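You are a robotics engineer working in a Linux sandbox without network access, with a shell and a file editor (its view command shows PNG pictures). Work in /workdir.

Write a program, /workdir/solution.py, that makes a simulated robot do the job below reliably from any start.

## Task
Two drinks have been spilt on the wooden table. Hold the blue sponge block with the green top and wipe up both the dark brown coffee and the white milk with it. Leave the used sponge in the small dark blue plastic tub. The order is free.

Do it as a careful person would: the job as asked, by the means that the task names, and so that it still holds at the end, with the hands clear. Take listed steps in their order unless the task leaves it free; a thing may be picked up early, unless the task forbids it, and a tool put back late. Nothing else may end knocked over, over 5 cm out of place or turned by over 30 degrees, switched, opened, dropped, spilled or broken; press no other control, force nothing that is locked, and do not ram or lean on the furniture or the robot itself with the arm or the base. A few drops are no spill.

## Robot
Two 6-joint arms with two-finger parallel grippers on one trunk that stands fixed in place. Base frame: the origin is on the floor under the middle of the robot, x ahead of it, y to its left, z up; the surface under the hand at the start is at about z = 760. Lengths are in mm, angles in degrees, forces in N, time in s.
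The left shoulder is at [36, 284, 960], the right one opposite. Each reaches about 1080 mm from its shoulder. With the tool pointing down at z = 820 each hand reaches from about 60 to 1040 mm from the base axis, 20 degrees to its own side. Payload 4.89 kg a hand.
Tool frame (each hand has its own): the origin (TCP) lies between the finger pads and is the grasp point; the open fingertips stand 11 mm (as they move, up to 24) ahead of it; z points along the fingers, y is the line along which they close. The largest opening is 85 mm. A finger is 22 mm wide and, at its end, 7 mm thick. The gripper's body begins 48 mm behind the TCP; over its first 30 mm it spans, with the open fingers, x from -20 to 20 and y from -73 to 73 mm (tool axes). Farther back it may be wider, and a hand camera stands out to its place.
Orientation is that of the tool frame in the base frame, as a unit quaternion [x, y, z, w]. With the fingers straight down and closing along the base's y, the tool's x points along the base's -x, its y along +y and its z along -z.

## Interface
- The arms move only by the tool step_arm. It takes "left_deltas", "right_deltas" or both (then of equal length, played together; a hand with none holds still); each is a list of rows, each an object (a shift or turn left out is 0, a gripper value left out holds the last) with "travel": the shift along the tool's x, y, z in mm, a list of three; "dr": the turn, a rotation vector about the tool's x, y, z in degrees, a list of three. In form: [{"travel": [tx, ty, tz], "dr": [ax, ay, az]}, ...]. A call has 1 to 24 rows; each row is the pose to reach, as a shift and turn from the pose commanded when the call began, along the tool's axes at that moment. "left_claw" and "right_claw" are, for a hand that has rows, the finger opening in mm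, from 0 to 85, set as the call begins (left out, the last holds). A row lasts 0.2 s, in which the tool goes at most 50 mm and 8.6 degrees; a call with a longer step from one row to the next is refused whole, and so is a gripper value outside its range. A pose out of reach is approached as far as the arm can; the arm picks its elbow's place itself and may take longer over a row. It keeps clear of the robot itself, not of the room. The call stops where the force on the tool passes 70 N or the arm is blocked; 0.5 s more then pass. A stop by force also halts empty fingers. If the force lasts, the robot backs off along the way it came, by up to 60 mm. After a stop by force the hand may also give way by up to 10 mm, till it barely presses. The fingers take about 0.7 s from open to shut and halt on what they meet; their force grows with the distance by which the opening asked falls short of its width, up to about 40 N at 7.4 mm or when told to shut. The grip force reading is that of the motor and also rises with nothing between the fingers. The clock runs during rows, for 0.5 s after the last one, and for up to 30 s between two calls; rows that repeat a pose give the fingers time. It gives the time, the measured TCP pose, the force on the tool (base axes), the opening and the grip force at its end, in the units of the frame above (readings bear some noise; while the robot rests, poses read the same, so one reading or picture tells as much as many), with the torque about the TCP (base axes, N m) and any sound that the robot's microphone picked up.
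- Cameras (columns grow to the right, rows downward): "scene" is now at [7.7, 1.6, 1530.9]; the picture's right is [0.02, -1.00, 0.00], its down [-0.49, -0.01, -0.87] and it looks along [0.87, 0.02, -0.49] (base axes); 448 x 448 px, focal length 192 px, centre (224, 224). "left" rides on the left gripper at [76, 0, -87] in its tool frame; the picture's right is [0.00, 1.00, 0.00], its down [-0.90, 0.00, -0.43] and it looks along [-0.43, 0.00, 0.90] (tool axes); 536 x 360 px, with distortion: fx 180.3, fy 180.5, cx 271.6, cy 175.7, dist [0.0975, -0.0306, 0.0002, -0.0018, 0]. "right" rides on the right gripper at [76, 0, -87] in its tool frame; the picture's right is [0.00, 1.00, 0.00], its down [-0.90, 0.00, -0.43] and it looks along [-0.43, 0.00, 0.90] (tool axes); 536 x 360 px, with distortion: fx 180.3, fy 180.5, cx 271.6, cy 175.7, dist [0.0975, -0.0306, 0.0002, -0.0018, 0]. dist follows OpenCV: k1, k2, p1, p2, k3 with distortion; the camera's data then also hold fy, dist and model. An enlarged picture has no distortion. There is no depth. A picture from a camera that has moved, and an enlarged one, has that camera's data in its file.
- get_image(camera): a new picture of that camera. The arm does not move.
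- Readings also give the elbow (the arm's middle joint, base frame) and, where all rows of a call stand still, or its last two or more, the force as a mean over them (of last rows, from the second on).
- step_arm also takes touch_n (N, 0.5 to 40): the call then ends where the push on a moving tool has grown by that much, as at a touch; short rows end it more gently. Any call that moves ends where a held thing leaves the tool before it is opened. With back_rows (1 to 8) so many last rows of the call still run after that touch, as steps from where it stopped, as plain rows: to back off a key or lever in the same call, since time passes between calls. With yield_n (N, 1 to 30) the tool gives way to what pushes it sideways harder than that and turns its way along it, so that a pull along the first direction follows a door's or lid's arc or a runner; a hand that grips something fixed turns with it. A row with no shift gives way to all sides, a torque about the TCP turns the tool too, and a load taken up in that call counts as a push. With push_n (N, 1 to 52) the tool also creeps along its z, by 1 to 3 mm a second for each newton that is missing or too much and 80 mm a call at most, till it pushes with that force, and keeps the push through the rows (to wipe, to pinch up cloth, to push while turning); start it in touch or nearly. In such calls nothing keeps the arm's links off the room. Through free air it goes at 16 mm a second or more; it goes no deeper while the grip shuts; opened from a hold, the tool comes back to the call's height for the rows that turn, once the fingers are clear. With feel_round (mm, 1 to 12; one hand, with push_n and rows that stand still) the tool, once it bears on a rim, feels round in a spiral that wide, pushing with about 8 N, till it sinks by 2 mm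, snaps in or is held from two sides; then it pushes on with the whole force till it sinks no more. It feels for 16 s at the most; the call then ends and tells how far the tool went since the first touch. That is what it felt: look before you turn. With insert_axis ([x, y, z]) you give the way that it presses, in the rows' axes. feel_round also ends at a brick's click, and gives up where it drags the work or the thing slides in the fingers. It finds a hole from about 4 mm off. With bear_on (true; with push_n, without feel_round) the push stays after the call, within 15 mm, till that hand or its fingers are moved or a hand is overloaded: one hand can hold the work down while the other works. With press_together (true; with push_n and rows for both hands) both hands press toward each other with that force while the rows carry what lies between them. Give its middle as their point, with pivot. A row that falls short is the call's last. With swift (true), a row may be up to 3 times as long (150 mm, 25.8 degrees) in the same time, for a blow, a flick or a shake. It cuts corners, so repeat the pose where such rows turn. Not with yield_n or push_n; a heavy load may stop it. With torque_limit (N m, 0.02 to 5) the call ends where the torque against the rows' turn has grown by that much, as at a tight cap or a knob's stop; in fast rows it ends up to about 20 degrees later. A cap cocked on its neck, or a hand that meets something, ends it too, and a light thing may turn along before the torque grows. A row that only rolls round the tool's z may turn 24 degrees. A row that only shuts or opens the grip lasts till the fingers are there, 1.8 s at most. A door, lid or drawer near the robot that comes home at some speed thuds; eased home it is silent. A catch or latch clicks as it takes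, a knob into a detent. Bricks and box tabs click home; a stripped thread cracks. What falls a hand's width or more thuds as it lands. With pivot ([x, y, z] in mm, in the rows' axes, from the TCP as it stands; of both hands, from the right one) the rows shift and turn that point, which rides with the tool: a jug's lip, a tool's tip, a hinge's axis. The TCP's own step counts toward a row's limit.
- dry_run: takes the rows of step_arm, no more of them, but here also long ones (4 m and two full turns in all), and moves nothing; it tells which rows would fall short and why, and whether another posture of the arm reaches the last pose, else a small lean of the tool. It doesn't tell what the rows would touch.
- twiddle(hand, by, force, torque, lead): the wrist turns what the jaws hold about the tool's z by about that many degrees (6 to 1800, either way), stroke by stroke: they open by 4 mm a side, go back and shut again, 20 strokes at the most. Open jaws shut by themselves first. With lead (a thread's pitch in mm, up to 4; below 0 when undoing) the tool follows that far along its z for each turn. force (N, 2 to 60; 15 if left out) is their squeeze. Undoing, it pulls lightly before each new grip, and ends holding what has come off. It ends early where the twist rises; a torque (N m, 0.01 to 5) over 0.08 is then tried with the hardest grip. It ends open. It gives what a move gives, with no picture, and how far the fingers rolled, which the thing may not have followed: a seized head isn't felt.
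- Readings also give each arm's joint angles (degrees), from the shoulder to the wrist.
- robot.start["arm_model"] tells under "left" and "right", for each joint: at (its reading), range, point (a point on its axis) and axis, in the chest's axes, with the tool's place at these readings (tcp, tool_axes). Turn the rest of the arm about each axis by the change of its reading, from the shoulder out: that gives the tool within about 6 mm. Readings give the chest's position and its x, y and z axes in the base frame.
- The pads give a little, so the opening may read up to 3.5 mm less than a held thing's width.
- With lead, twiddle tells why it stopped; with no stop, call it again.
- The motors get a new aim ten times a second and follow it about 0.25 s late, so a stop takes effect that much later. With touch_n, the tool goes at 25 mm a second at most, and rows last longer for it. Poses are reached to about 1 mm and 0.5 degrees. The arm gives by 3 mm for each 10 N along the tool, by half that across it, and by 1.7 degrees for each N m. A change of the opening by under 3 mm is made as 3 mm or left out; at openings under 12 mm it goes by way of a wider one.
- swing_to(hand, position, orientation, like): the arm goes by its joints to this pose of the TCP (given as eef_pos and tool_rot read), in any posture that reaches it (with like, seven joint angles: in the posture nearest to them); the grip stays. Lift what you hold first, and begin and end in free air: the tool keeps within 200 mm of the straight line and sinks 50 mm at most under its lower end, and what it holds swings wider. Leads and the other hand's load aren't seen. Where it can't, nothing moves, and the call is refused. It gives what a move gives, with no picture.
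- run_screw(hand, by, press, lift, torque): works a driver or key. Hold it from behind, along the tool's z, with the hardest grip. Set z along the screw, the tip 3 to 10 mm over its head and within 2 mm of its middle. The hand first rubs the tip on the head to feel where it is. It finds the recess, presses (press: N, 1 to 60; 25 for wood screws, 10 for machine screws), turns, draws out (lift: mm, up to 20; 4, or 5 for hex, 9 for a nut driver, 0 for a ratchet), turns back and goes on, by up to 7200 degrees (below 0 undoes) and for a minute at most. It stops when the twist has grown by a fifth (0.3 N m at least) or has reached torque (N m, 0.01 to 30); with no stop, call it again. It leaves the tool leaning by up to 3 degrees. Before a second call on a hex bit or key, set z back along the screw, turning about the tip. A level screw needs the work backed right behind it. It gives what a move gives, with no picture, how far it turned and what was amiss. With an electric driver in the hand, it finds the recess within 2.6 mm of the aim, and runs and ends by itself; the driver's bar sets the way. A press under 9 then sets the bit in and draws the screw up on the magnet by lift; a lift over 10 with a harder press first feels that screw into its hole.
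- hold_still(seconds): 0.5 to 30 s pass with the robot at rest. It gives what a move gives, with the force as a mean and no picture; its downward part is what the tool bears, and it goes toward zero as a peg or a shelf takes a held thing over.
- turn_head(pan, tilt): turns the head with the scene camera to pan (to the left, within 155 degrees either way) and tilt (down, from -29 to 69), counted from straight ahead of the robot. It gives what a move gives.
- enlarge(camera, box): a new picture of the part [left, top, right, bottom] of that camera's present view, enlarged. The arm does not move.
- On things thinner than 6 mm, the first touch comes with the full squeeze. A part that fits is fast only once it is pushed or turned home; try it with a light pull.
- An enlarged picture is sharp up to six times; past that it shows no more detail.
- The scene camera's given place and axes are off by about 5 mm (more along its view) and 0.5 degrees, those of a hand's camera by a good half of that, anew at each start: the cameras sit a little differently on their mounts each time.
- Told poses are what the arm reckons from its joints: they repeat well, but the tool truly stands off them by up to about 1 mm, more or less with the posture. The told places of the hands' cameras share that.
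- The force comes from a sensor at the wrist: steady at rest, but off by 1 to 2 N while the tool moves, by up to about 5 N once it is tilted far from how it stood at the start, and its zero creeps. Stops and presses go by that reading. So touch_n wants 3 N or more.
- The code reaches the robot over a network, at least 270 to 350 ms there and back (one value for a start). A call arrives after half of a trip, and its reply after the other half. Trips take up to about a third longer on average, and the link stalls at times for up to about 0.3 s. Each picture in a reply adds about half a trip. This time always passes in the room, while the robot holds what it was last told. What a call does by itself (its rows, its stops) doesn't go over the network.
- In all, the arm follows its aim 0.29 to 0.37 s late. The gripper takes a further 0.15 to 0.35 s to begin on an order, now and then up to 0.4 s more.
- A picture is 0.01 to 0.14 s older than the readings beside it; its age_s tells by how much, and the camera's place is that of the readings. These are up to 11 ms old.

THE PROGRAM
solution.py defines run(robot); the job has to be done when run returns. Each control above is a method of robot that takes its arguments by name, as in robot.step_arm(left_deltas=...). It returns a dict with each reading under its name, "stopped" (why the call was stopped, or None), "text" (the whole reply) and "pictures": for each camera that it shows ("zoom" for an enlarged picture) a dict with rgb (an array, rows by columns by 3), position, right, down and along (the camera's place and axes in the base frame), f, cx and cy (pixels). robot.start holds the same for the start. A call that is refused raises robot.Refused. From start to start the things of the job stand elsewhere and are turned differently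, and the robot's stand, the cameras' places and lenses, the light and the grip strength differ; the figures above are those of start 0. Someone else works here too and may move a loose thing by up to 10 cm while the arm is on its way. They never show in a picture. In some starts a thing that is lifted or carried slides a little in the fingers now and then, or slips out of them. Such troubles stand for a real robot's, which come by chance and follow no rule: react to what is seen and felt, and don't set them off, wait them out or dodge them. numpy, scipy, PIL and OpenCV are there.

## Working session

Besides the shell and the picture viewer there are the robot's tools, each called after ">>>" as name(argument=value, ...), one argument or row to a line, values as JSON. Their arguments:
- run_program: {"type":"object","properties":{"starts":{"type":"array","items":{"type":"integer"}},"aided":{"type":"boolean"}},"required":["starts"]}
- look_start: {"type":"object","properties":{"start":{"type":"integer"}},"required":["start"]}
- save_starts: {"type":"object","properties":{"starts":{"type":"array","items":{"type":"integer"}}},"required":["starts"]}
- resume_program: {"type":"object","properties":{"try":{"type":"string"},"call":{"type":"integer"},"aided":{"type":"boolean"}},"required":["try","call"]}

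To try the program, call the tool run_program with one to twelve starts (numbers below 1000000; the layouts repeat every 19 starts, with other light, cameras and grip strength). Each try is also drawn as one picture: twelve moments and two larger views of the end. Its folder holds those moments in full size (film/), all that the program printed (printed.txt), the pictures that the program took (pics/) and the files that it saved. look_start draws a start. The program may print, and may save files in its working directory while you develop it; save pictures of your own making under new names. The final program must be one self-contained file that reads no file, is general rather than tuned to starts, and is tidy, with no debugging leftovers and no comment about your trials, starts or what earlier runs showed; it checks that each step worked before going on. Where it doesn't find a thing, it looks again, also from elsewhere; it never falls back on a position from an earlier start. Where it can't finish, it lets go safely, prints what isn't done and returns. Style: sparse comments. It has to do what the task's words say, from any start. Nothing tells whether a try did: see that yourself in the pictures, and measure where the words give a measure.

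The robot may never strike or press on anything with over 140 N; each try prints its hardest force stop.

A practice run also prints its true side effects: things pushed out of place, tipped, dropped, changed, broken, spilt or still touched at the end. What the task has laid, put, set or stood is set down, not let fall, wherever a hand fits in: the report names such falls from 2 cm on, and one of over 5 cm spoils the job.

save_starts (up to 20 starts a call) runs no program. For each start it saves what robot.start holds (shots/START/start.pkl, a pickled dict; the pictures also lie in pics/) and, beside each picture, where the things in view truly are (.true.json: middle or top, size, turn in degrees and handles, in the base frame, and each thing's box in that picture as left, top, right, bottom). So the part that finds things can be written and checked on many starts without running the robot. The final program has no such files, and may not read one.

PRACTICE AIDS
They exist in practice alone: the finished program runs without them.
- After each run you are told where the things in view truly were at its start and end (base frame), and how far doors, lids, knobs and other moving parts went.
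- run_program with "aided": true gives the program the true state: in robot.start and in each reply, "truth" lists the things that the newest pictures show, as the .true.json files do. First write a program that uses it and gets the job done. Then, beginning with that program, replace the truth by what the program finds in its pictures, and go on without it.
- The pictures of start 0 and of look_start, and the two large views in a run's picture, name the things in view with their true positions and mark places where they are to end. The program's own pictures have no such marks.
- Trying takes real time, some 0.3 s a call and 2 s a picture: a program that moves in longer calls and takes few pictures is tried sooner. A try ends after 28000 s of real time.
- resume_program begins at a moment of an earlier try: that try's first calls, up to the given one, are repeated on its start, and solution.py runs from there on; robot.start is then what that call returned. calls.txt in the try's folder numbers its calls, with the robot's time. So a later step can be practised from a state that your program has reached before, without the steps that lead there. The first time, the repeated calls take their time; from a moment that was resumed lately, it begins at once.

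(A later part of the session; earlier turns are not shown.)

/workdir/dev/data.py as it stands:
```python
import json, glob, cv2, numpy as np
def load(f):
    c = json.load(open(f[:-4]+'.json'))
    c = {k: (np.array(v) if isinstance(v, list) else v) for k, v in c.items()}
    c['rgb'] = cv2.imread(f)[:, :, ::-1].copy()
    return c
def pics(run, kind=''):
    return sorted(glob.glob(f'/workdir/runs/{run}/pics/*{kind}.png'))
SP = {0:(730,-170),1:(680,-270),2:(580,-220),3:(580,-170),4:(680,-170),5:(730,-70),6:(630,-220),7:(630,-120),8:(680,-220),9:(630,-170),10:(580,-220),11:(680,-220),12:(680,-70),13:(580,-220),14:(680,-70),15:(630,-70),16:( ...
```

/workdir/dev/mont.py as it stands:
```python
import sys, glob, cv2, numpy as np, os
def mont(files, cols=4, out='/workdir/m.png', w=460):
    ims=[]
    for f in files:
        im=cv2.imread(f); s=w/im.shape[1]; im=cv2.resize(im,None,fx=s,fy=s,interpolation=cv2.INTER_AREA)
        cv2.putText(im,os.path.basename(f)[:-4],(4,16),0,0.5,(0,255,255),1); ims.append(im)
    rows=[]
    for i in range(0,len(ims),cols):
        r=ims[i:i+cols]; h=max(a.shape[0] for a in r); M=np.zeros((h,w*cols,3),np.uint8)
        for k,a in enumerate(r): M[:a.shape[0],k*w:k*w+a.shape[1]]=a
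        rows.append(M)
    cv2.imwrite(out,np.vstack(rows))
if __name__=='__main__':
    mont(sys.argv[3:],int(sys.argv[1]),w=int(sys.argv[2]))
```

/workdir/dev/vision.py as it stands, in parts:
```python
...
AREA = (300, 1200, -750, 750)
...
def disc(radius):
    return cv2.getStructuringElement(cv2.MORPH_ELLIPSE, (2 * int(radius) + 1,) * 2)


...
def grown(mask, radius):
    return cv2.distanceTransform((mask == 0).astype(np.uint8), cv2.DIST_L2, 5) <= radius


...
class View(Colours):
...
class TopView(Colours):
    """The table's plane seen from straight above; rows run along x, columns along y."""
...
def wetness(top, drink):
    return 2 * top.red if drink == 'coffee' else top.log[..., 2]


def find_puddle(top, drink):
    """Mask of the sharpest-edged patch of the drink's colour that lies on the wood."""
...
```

View /workdir/m2.png

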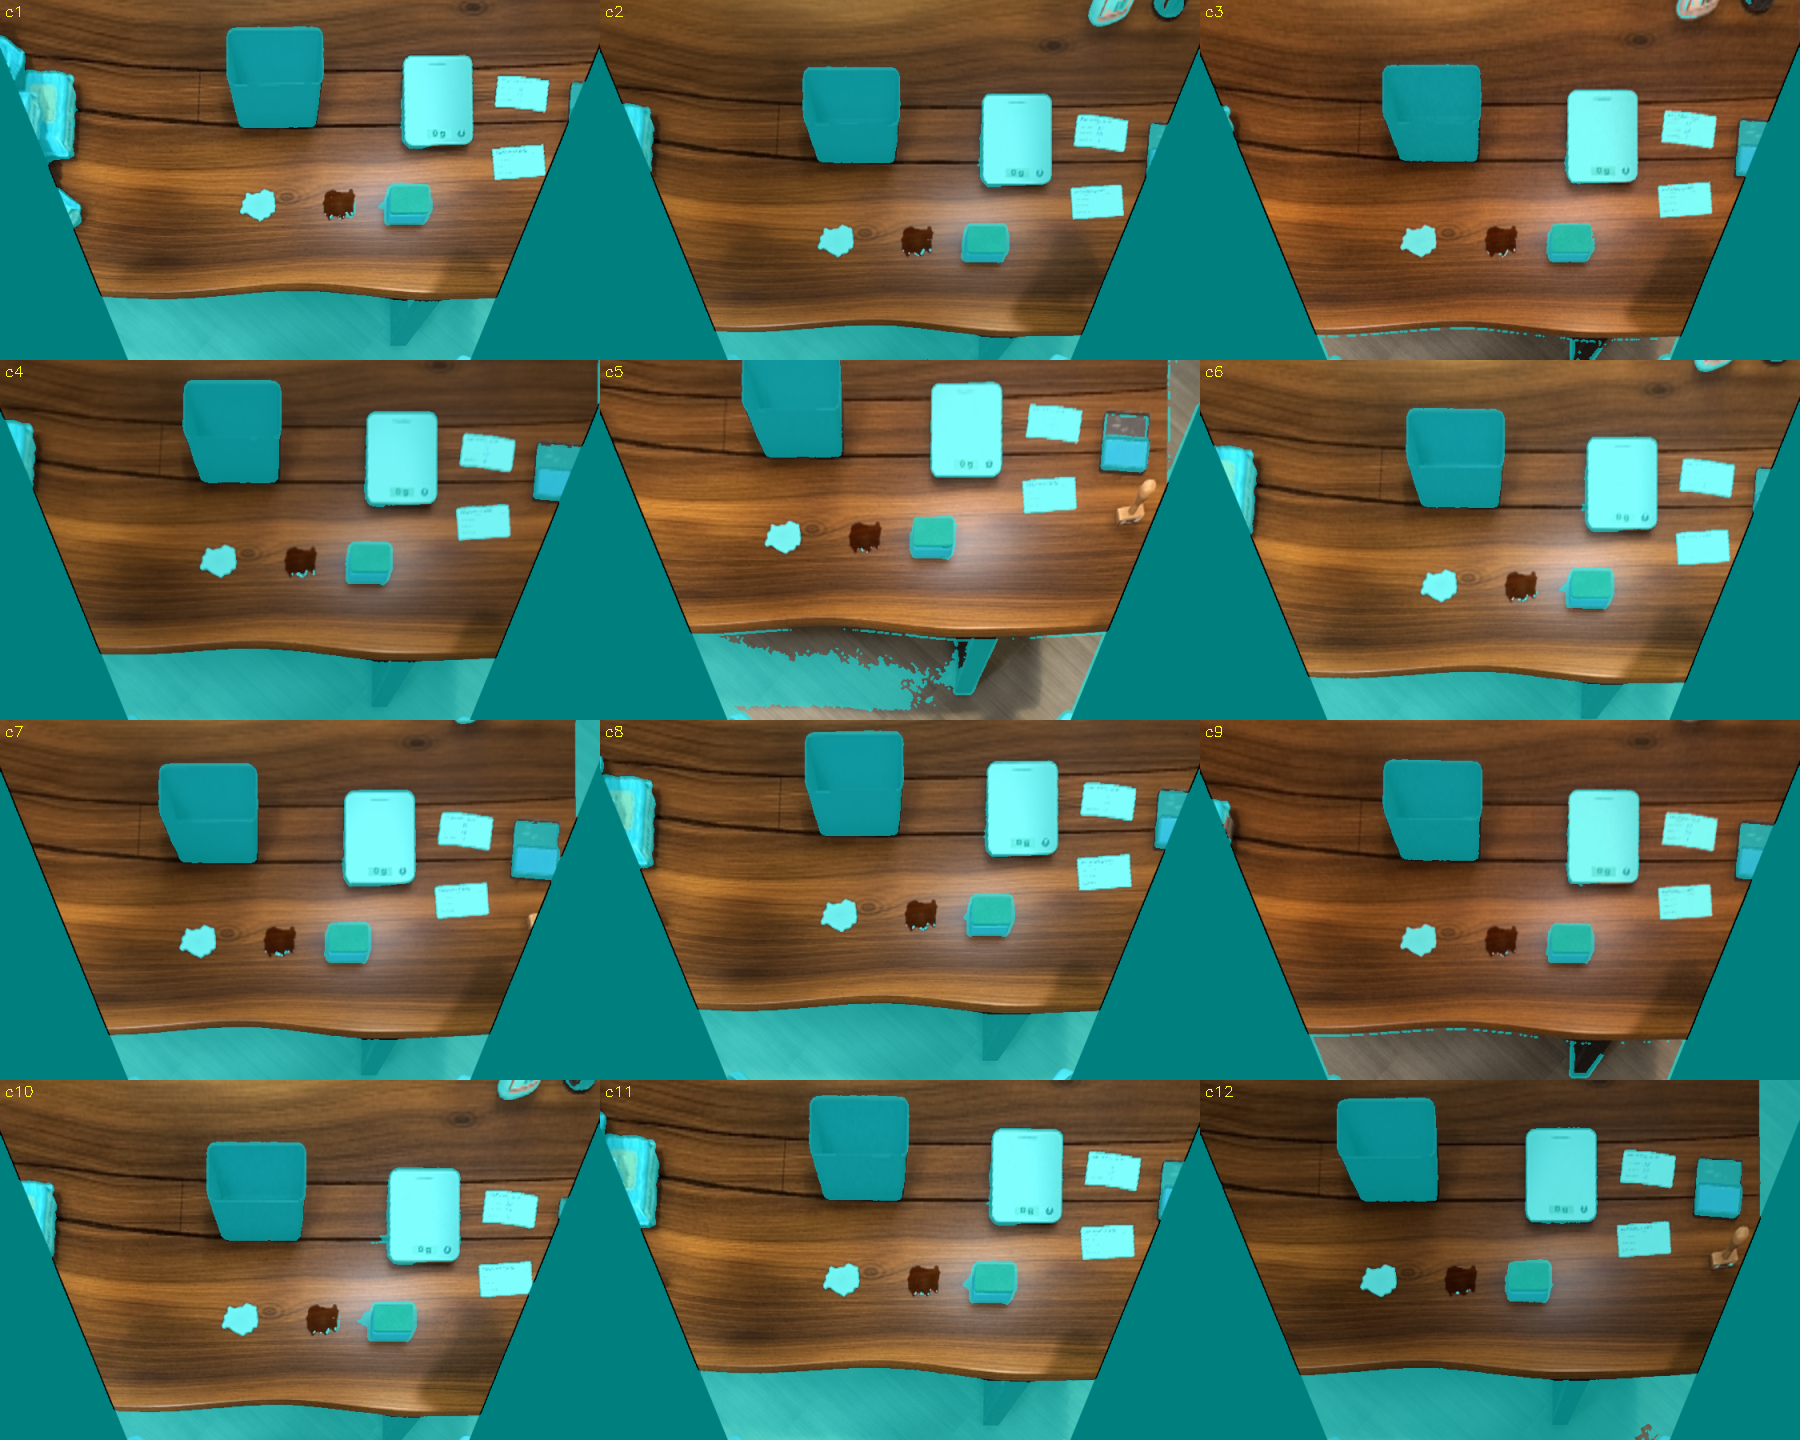

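```bash
cd /workdir/dev && cat > t3.py <<'EOF'
from data import *
from vision import *
np.set_printoptions(precision=3, suppress=True)
f = pics('006_start1','zoom'); print(len(f))
area=(550,810,-40,220)
tops=[TopView(View(load(x)),area) for x in f]
m=find_puddle(tops[0],'milk'); print(m.sum()*4)
out=grown(m,12)
for a,b in zip(tops,tops[1:]):
    r=[]
    for sg in (1.5,2.5,4):
        d=cv2.GaussianBlur(b.log-a.log,(0,0),sg); d-=np.median(d,(0,1))
        r.append(np.abs(d[out]).max(0))
    print(*r)
print('leftover on wiped wood')
for s in range(1,13):
    f = pics(f'005_start{s}')
    t0=TopView(View(load(f[4])),AREA); t1=TopView(View(load(f[-1])),AREA)
    o=[]
    for d in ('coffee','milk'):
        m=find_puddle(t0,d); ring=grown(m,12)&~grown(m,4)
        v0,v1=wetness(t0,d),wetness(t1,d)
        c=np.median(v0[m])-np.median(v0[ring])
        e=cv2.erode((v1-np.median(v1[ring])).astype(np.float32),disc(1))
        e0=cv2.erode((v0-np.median(v0[ring])).astype(np.float32),disc(1))
        o.append(f'{d} contrast {c:.2f} max after {e[grown(m,3)].max()/c:.2f} frac before {(e0[m]>0.5*c).mean():.2f}')
    print(s,*o,sep=' | ')
EOF
python3 t3.py; cat ../runs/005_start3/log.txt | cut -c1-260 | sed -n '1,60p'
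```

```text
10Traceback (most recent call last):
  File "/workdir/dev/t3.py", line 7, in <module>
    m=find_puddle(tops[0],'milk'); print(m.sum()*4)
                                         ^^^^^
AttributeError: 'NoneType' object has no attribute 'sum'
cat: ../runs/005_start3/log.txt: No such file or directory
```

```bash
cd /workdir/dev && ls ../runs/006_start1 ../runs/006_start1/pics ../runs/005_start3 && python3 mont.py 5 360 ../runs/006_start1/pics/*zoom.png; cat ../runs/006_start1/calls.txt | head -20
```

```text
../runs/005_start3:
calls.txt
film
film.png
pics
printed.txt
solution.py

../runs/006_start1:
calls.txt
film
film.png
log.txt
pics
printed.txt
solution.py
w0.png
w1.png
w2.png
w3.png
w4.png
w5.png
w6.png
w7.png
w8.png
w9.png

../runs/006_start1/pics:
048_scene.json
048_scene.png
050_zoom.json
050_zoom.png
057_zoom.json
057_zoom.png
064_zoom.json
064_zoom.png
073_zoom.json
073_zoom.png
081_zoom.json
081_zoom.png
089_zoom.json
089_zoom.png
100_zoom.json
100_zoom.png
110_zoom.json
110_zoom.png
118_zoom.json
118_zoom.png
125_zoom.json
125_zoom.png
1 2.4 s step_arm
2 4.8 s step_arm
3 6.3 s turn_head
4 6.6 s get_image
5 7.2 s enlarge
6 7.7 s enlarge
7 8.2 s enlarge
8 8.7 s enlarge
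9 12.7 s step_arm
10 13.1 s get_image
11 15.3 s step_arm
12 15.7 s get_image
13 19.3 s step_arm
14 19.7 s get_image
15 21.2 s step_arm
16 21.6 s get_image
17 24.5 s step_arm
18 24.8 s get_image
19 27.9 s step_arm
20 28.3 s get_image
```

View /workdir/m.png

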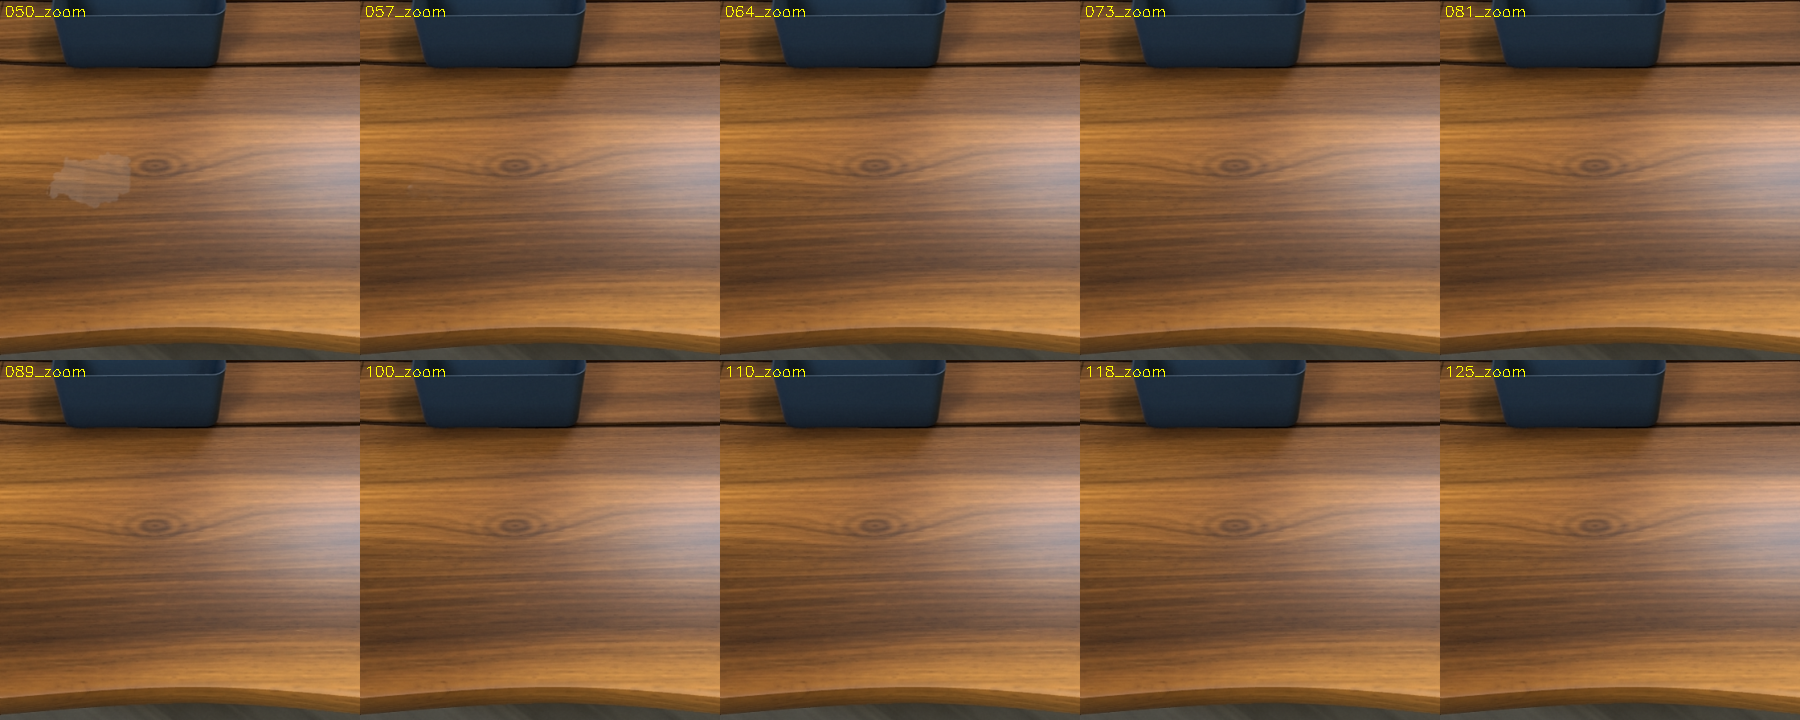

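```bash
cd /workdir/dev && sed -i "s/m=find_puddle(tops\[0\],'milk')/m=find_puddle(TopView(View(load(pics('005_start1')[4])),area),'milk')/" t3.py && python3 t3.py; cut -c1-330 ../runs/005_start3/printed.txt | sed -n '1,50p'
```

```text
10
4880
[0.086 0.193 0.397] [0.077 0.18  0.387] [0.067 0.164 0.367]
[0.017 0.052 0.159] [0.012 0.036 0.118] [0.009 0.027 0.094]
[0.009 0.011 0.019] [0.006 0.007 0.009] [0.003 0.004 0.005]
[0.006 0.009 0.013] [0.004 0.005 0.008] [0.002 0.002 0.004]
[0.006 0.007 0.011] [0.004 0.005 0.007] [0.002 0.003 0.005]
[0.006 0.007 0.014] [0.004 0.005 0.009] [0.003 0.003 0.005]
[0.005 0.008 0.013] [0.003 0.004 0.009] [0.002 0.003 0.005]
[0.006 0.009 0.014] [0.003 0.005 0.008] [0.002 0.002 0.005]
[0.006 0.008 0.011] [0.004 0.005 0.007] [0.002 0.004 0.005]
leftover on wiped wood
1 | coffee contrast 0.83 max after 0.11 frac before 0.89 | milk contrast 1.37 max after 0.14 frac before 0.87
2 | coffee contrast 0.81 max after 0.09 frac before 0.84 | milk contrast 1.51 max after 0.15 frac before 0.87
3 | coffee contrast 0.84 max after 0.09 frac before 0.86 | milk contrast 1.65 max after 0.16 frac before 0.89
4 | coffee contrast 0.84 max after 0.09 frac before 0.85 | milk contrast 1.62 max after 0.13 frac before 0.89
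5 | coffee contrast 0.79 max after 0.10 frac before 0.83 | milk contrast 1.71 max after 0.14 frac before 0.91
6 | coffee contrast 0.82 max after 0.11 frac before 0.85 | milk contrast 1.43 max after 0.15 frac before 0.87
7 | coffee contrast 0.84 max after 0.08 frac before 0.87 | milk contrast 1.74 max after 0.15 frac before 0.90
8 | coffee contrast 0.77 max after 0.11 frac before 0.85 | milk contrast 1.50 max after 0.14 frac before 0.88
9 | coffee contrast 0.84 max after 0.11 frac before 0.85 | milk contrast 1.62 max after 0.13 frac before 0.89
10 | coffee contrast 0.80 max after 0.10 frac before 0.85 | milk contrast 1.46 max after 0.12 frac before 0.88
11 | coffee contrast 0.84 max after 0.14 frac before 0.86 | milk contrast 1.49 max after 0.14 frac before 0.88
12 | coffee contrast 0.90 max after 0.09 frac before 0.84 | milk contrast 1.87 max after 0.13 frac before 0.91
 t 2.6 right [ 429.4 -519.6 1059.6] F [-0.5  0.   0.4] M [ 0.  -0.1 -0. ] open 85.1 0.1 q [-35.7, -17.5, 0.0, 116.9, 99.2, 89.7, -35.7] None {"right joints allow a turn about the tool's z of": [210.0, -140.0]}
 t 4.8 left [ 429.4  520.1 1059.7] F [ 0.1 -0.5  0.3] M [0.1 0.  0. ] open 85.1 0.1 q [-35.8, -17.6, 0.0, 116.9, 99.3, 89.8, -35.8] None {"left joints allow a turn about the tool's z of": [140.0, -210.0]}
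   truth {'name': 'sponge', 'centre': [580.0, -170.0, 776.0], 'corners': [[610.0, -215.0, 763.0], [610.0, -125.0, 763.0], [550.0, -125.0, 763.0], [550.0, -215.0, 789.0]], 'top_z': 792.0}
   truth {'name': 'sponge', 'centre': [580.0, -170.0, 776.0], 'corners': [[610.0, -215.0, 763.0], [610.0, -125.0, 763.0], [550.0, -125.0, 763.0], [550.0, -215.0, 789.0]], 'top_z': 792.0}
   truth {'name': 'sponge', 'centre': [580.0, -170.0, 776.0], 'corners': [[610.0, -215.0, 763.0], [610.0, -125.0, 763.0], [550.0, -125.0, 763.0], [550.0, -215.0, 789.0]], 'top_z': 792.0}
   truth {'name': 'sponge', 'centre': [580.0, -170.0, 776.0], 'corners': [[610.0, -215.0, 763.0], [610.0, -125.0, 763.0], [550.0, -125.0, 763.0], [550.0, -215.0, 789.0]], 'top_z': 792.0}
   truth {'name': 'sponge', 'centre': [580.0, -170.0, 776.0], 'corners': [[610.0, -215.0, 763.0], [610.0, -125.0, 763.0], [550.0, -125.0, 763.0], [550.0, -215.0, 789.0]], 'top_z': 792.0}
 t 12.8 left [559.7  81.  998.4] F [-0.4  0.   0.4] M [ 0.  -0.1  0. ] open 85.1 0.0 q [20.0, 20.4, 0.0, 85.1, 96.2, 86.7, 19.7] None {"left joints allow a turn about the tool's z of": [190.0, -150.0]}
   truth {'name': 'sponge', 'centre': [580.0, -170.0, 776.0], 'corners': [[610.0, -215.0, 763.0], [610.0, -125.0, 763.0], [550.0, -125.0, 763.0], [550.0, -215.0, 789.0]], 'top_z': 792.0}
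   truth {'name': 'small plastic tub', 'centre': [850.0, 150.0, 805.0], 'size': [215.0, 127.0, 91.0], 'yaw': -90.0, 'tilt': 0, 'foot_top_z': [760.0, 851.0]}
 t 16.1 left [730.6 148.1 999.5] F [-0.3  0.2 -0.6] M [-0. -0.  0.] open 85.1 0.0 q [12.1, 28.0, 0.0, 78.8, 116.1, 92.0, 11.9] None {"left joints allow a turn about the tool's z of": [180.0, -160.0]}
   truth {'name': 'sponge', 'centre': [580.0, -170.0, 776.0], 'corners': [[610.0, -215.0, 763.0], [610.0, -125.0, 763.0], [550.0, -125.0, 763.0], [550.0, -215.0, 789.0]], 'top_z': 792.0}
to 90 t 20.9 left [ 581.1 -130.   880.3] F [-0.1  0.7  0.2] M [-0.1 -0.   0. ] open 85.1 0.1 q [31.5, 37.4, 0.0, 83.9, 131.1, 75.1, -57.1] None {"left joints allow a turn about the tool's z of": [110.0, -230.0]}
   truth {'name': 'sponge', 'centre': [580.0, -170.0, 776.0], 'corners': [[610.0, -215.0, 763.0], [610.0, -125.0, 763.0], [550.0, -125.0, 763.0], [550.0, -215.0, 789.0]], 'top_z': 792.0}
to 40 t 22.7 left [ 579.1 -151.1  832.4] F [-0.2  1.6  0.9] M [-0.1 -0.   0. ] open 85.1 0.0 q [33.0, 42.6, 0.0, 82.8, 135.6, 75.1, -55.7] None {"left joints allow a turn about the tool's z of": [120.0, -230.0]}
   truth {'name': 'sponge', 'centre': [580.0, -170.0, 776.0], 'corners': [[610.0, -215.0, 763.0], [610.0, -125.0, 763.0], [550.0, -125.0, 763.0], [550.0, -215.0, 789.0]], 'top_z': 792.0}
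to 0 t 25.9 left [ 580.  -165.9  791.7] F [-0.1  0.6  1. ] M [-0. -0.  0.] open 85.1 0.1 q [33.9, 47.2, 0.0, 81.5, 139.0, 75.1, -54.7] None {"left joints allow a turn about the tool's z of": [120.0, -230.0]}
   truth {'name': 'sponge', 'centre': [580.0, -170.0, 776.0], 'corners': [[610.0, -215.0, 763.0], [610.0, -125.0, 763.0], [550.0, -125.0, 763.0], [550.0, -215.0, 789.0]], 'top_z': 792.0}
grip t 29.2 left [ 580.8 -165.5  793.6] F [-0.3  1.   4.4] M [0. 0. 0.] open 46.5 6.4 q [33.8, 47.0, 0.0, 81.5, 139.1, 75.1, -54.8] None {'left_mean force': [-0.26, 1.18, 3.66], 'right_mean force': [-0.51, 0.16, 0.35], "left joints allow a turn about the tool's z of": [120.0, -230.0]}
   truth {'name': 'sponge', 'centre': [580.0, -171.0, 776.0], 'corners': [[611.0, -215.0, 777.0], [611.0, -126.0, 763.0], [550.0, -127.0, 764.0], [550.0, -215.0, 763.0]], 'top_z': 792.0}
lift t 31.1 left [ 580.1 -166.3  822.2] F [-0.2  1.   0. ] M [-0.1 -0.  -0. ] open 45.9 5.3 q [33.9, 44.8, 0.0, 80.8, 136.1, 75.1, -54.7] None {"left joints allow a turn about the tool's z of": [120.0, -230.0]}
   truth {'name': 'sponge', 'centre': [580.0, -172.0, 800.0], 'corners': [[612.0, -216.0, 788.0], [612.0, -129.0, 788.0], [549.0, -129.0, 788.0], [549.0, -216.0, 788.0]], 'top_z': 818.0}
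over t 34.2 left [510.5 -24.9 825.4] F [0.3 0.7 0. ] M [-0.1  0.  -0. ] open 45.9 5.7 q [26.2, 28.9, 0.0, 108.8, 145.6, 74.1, -62.6] None {"left joints allow a turn about the tool's z of": [110.0, -230.0]}
   truth {'name': 'sponge', 'centre': [510.0, -31.0, 804.0], 'corners': [[542.0, -75.0, 791.0], [542.0, 12.0, 792.0], [479.0, 12.0, 792.0], [479.0, -75.0, 791.0]], 'top_z': 822.0}
over t 36.0 left [509.9 -25.6 802.3] F [0.  1.3 0.4] M [-0.1  0.   0. ] open 45.9 5.2 q [26.2, 31.4, 0.0, 109.6, 149.3, 73.9, -62.6] None {"left joints allow a turn about the tool's z of": [110.0, -230.0]}
touch t 37.7 left [510.7 -25.7 795. ] F [-0.1  0.6  2.5] M [-0. -0. -0.] open 46.5 6.1 q [26.2, 32.3, 0.0, 109.7, 150.4, 73.8, -62.6] stopped in row 1 (left hand): the force on the tool changed by as much as was asked; the commanded pose now lies on the row's line, as far along as the tool got {"left joints allow a turn about th
wipe t 42.6 left [511.1 -26.5 790.2] F [0.9 3.6 4.9] M [-0.  0. -0.] open 46.9 7.1 q [26.4, 32.9, 0.0, 109.3, 150.1, 74.3, -62.6] None {"left joints allow a turn about the tool's z of": [110.0, -230.0]}
wipe t 47.1 left [510.5 -27.1 788.3] F [1.2 3.9 5.4] M [-0.  0. -0.] open 46.9 7.0 q [26.3, 33.1, 0.0, 109.6, 151.1, 73.9, -62.7] None {"left joints allow a turn about the tool's z of": [110.0, -230.0]}
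lift t 48.3 left [510.3 -28.4 816.6] F [0.5 0.9 0.1] M [-0.1  0.1 -0. ] open 46.5 5.6 q [26.4, 30.0, 0.0, 108.9, 147.3, 73.7, -62.8] None {"left joints allow a turn about the tool's z of": [110.0, -230.0]}
over t 50.3 left [509.5 171.1 824.4] F [-0.1  0.5  0.4] M [-0. -0. -0.] open 46.5 5.7 q [4.9, 17.5, 0.0, 125.6, 144.6, 71.7, -84.6] None {"left joints allow a turn about the tool's z of": [90.0, -260.0]}
   truth {'name': 'sponge', 'centre': [509.0, 164.0, 806.0], 'corners': [[540.0, 120.0, 817.0], [539.0, 209.0, 817.0], [477.0, 206.0, 795.0], [478.0, 120.0, 794.0]], 'top_z': 823.0}
over t 52.1 left [510.6 169.2 803. ] F [-0.1  1.   0.4] M [-0.1 -0.   0. ] open 46.5 5.4 q [5.4, 20.6, 0.0, 126.1, 148.4, 72.3, -84.7] None {"left joints allow a turn about the tool's z of": [90.0, -260.0]}
touch t 53.9 left [511.2 169.9 791.5] F [0.  1.  2.3] M [-0.1 -0.  -0. ] open 46.5 6.3 q [5.1, 22.2, 0.0, 126.5, 150.6, 72.0, -84.4] stopped in row 1 (left hand): the force on the tool changed by as much as was asked; the commanded pose now lies on the row's line, as far along as the tool got {"left joints allow a turn about the
wipe t 58.9 left [510.3 169.  787.3] F [-0.2  3.6  3.7] M [-0.1 -0.1  0. ] open 46.9 6.7 q [5.6, 22.8, 0.0, 126.3, 150.9, 72.6, -84.6] None {"left joints allow a turn about the tool's z of": [90.0, -260.0]}
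wipe t 63.4 left [510.4 169.5 787.2] F [0.2 3.2 4. ] M [-0.1 -0.  -0. ] open 46.5 6.7 q [5.1, 22.9, 0.0, 126.5, 151.0, 71.9, -84.5] None {"left joints allow a turn about the tool's z of": [90.0, -260.0]}
lift t 64.6 left [509.3 168.8 816. ] F [-0.1  1.1  0. ] M [-0.1 -0.  -0. ] open 46.5 5.5 q [5.1, 18.8, 0.0, 125.8, 146.1, 71.7, -84.5] None {"left joints allow a turn about the tool's z of": [90.0, -260.0]}
park t 66.8 left [480.1 399.2 850.2] F [-0.3  0.8  0.2] M [-0.1 -0.1  0. ] open 46.5 5.9 q [-26.0, 5.1, 0.0, 132.4, 129.5, 73.5, -117.1] None {"left joints allow a turn about the tool's z of": [50.0, -290.0]}
   truth {'name': 'sponge', 'centre': [480.0, 392.0, 833.0], 'corners': [[511.0, 348.0, 821.0], [510.0, 436.0, 844.0], [449.0, 434.0, 820.0], [449.0, 348.0, 821.0]], 'top_z': 850.0}
   truth {'name': 'sponge', 'centre': [480.0, 392.0, 833.0], 'corners': [[511.0, 348.0, 820.0], [510.0, 436.0, 844.0], [449.0, 434.0, 820.0], [449.0, 348.0, 821.0]], 'top_z': 850.0}
   truth {'name': 'sponge', 'centre': [480.0, 392.0, 833.0], 'corners': [[511.0, 348.0, 820.0], [510.0, 436.0, 844.0], [449.0, 434.0, 820.0], [449.0, 348.0, 821.0]], 'top_z': 850.0}
tub t 72.5 left [725.  151.2 932.6] F [-0.3  0.1 -0.5] M [-0.  -0.1 -0. ] open 46.5 5.4 q [12.6, 28.5, 0.0, 92.2, 138.2, 94.1, 11.8] None {"left joints allow a turn about the tool's z of": [180.0, -160.0]}
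   truth {'name': 'sponge', 'centre': [732.0, 152.0, 915.0], 'corners': [[776.0, 121.0, 903.0], [776.0, 183.0, 903.0], [688.0, 181.0, 927.0], [690.0, 120.0, 902.0]], 'top_z': 932.0}
tub t 74.5 left [844.8 150.5 895.6] F [ 0.2  0.3 -0.5] M [-0.1  0.  -0. ] open 46.5 5.2 q [10.6, 44.6, 0.0, 70.7, 132.8, 93.3, 10.5] None {"left joints allow a turn about the tool's z of": [180.0, -160.0]}
   truth {'name': 'sponge', 'centre': [852.0, 151.0, 878.0], 'corners': [[896.0, 120.0, 865.0], [895.0, 182.0, 865.0], [807.0, 180.0, 889.0], [810.0, 119.0, 865.0]], 'top_z': 895.0}
tub t 77.0 left [844.6 148.5 894. ] F [-0.7 -0.1 -0.7] M [ 0.  -0.1 -0. ] open 46.5 5.4 q [10.7, 44.7, 0.0, 70.8, 133.3, 93.2, 10.1] None {"left joints allow a turn about the tool's z of": [180.0, -160.0]}
in t 82.3 left [845.6 150.3 794.9] F [-0.2 -0.7  0.4] M [ 0.1 -0.1  0. ] open 46.5 6.1 q [10.6, 51.8, 0.0, 73.8, 143.4, 93.2, 10.0] stopped in row 3 (left hand): the force on the tool changed by as much as was asked; the commanded pose now lies on the row's line, as far along as the tool got {"left joints allow a turn about the 
   truth {'name': 'sponge', 'centre': [853.0, 150.0, 779.0], 'corners': [[897.0, 120.0, 766.0], [897.0, 181.0, 766.0], [809.0, 180.0, 792.0], [810.0, 119.0, 767.0]], 'top_z': 796.0}
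open t 84.9 left [845.6 150.2 795.2] F [-0.3  0.5 -0.9] M [-0.1 -0.1 -0. ] open 70.3 0.1 q [10.8, 51.9, 0.0, 73.6, 143.2, 93.7, 10.0] None {'left_mean force': [-0.16, 0.17, -0.55], 'right_mean force': [-0.24, -0.17, -0.17], "left joints allow a turn about the tool's z of": [180.0, -160.0]}
up t 86.6 left [845.1 151.  889.5] F [ 0.2  0.2 -1. ] M [-0. -0. -0.] open 70.3 0.0 q [10.7, 45.0, 0.0, 71.0, 133.6, 93.7, 9.9] None {"left joints allow a turn about the tool's z of": [180.0, -160.0]}
   truth {'name': 'sponge', 'centre': [852.0, 150.0, 779.0], 'corners': [[897.0, 120.0, 780.0], [897.0, 180.0, 792.0], [807.0, 180.0, 792.0], [807.0, 120.0, 792.0]], 'top_z': 795.0}
```

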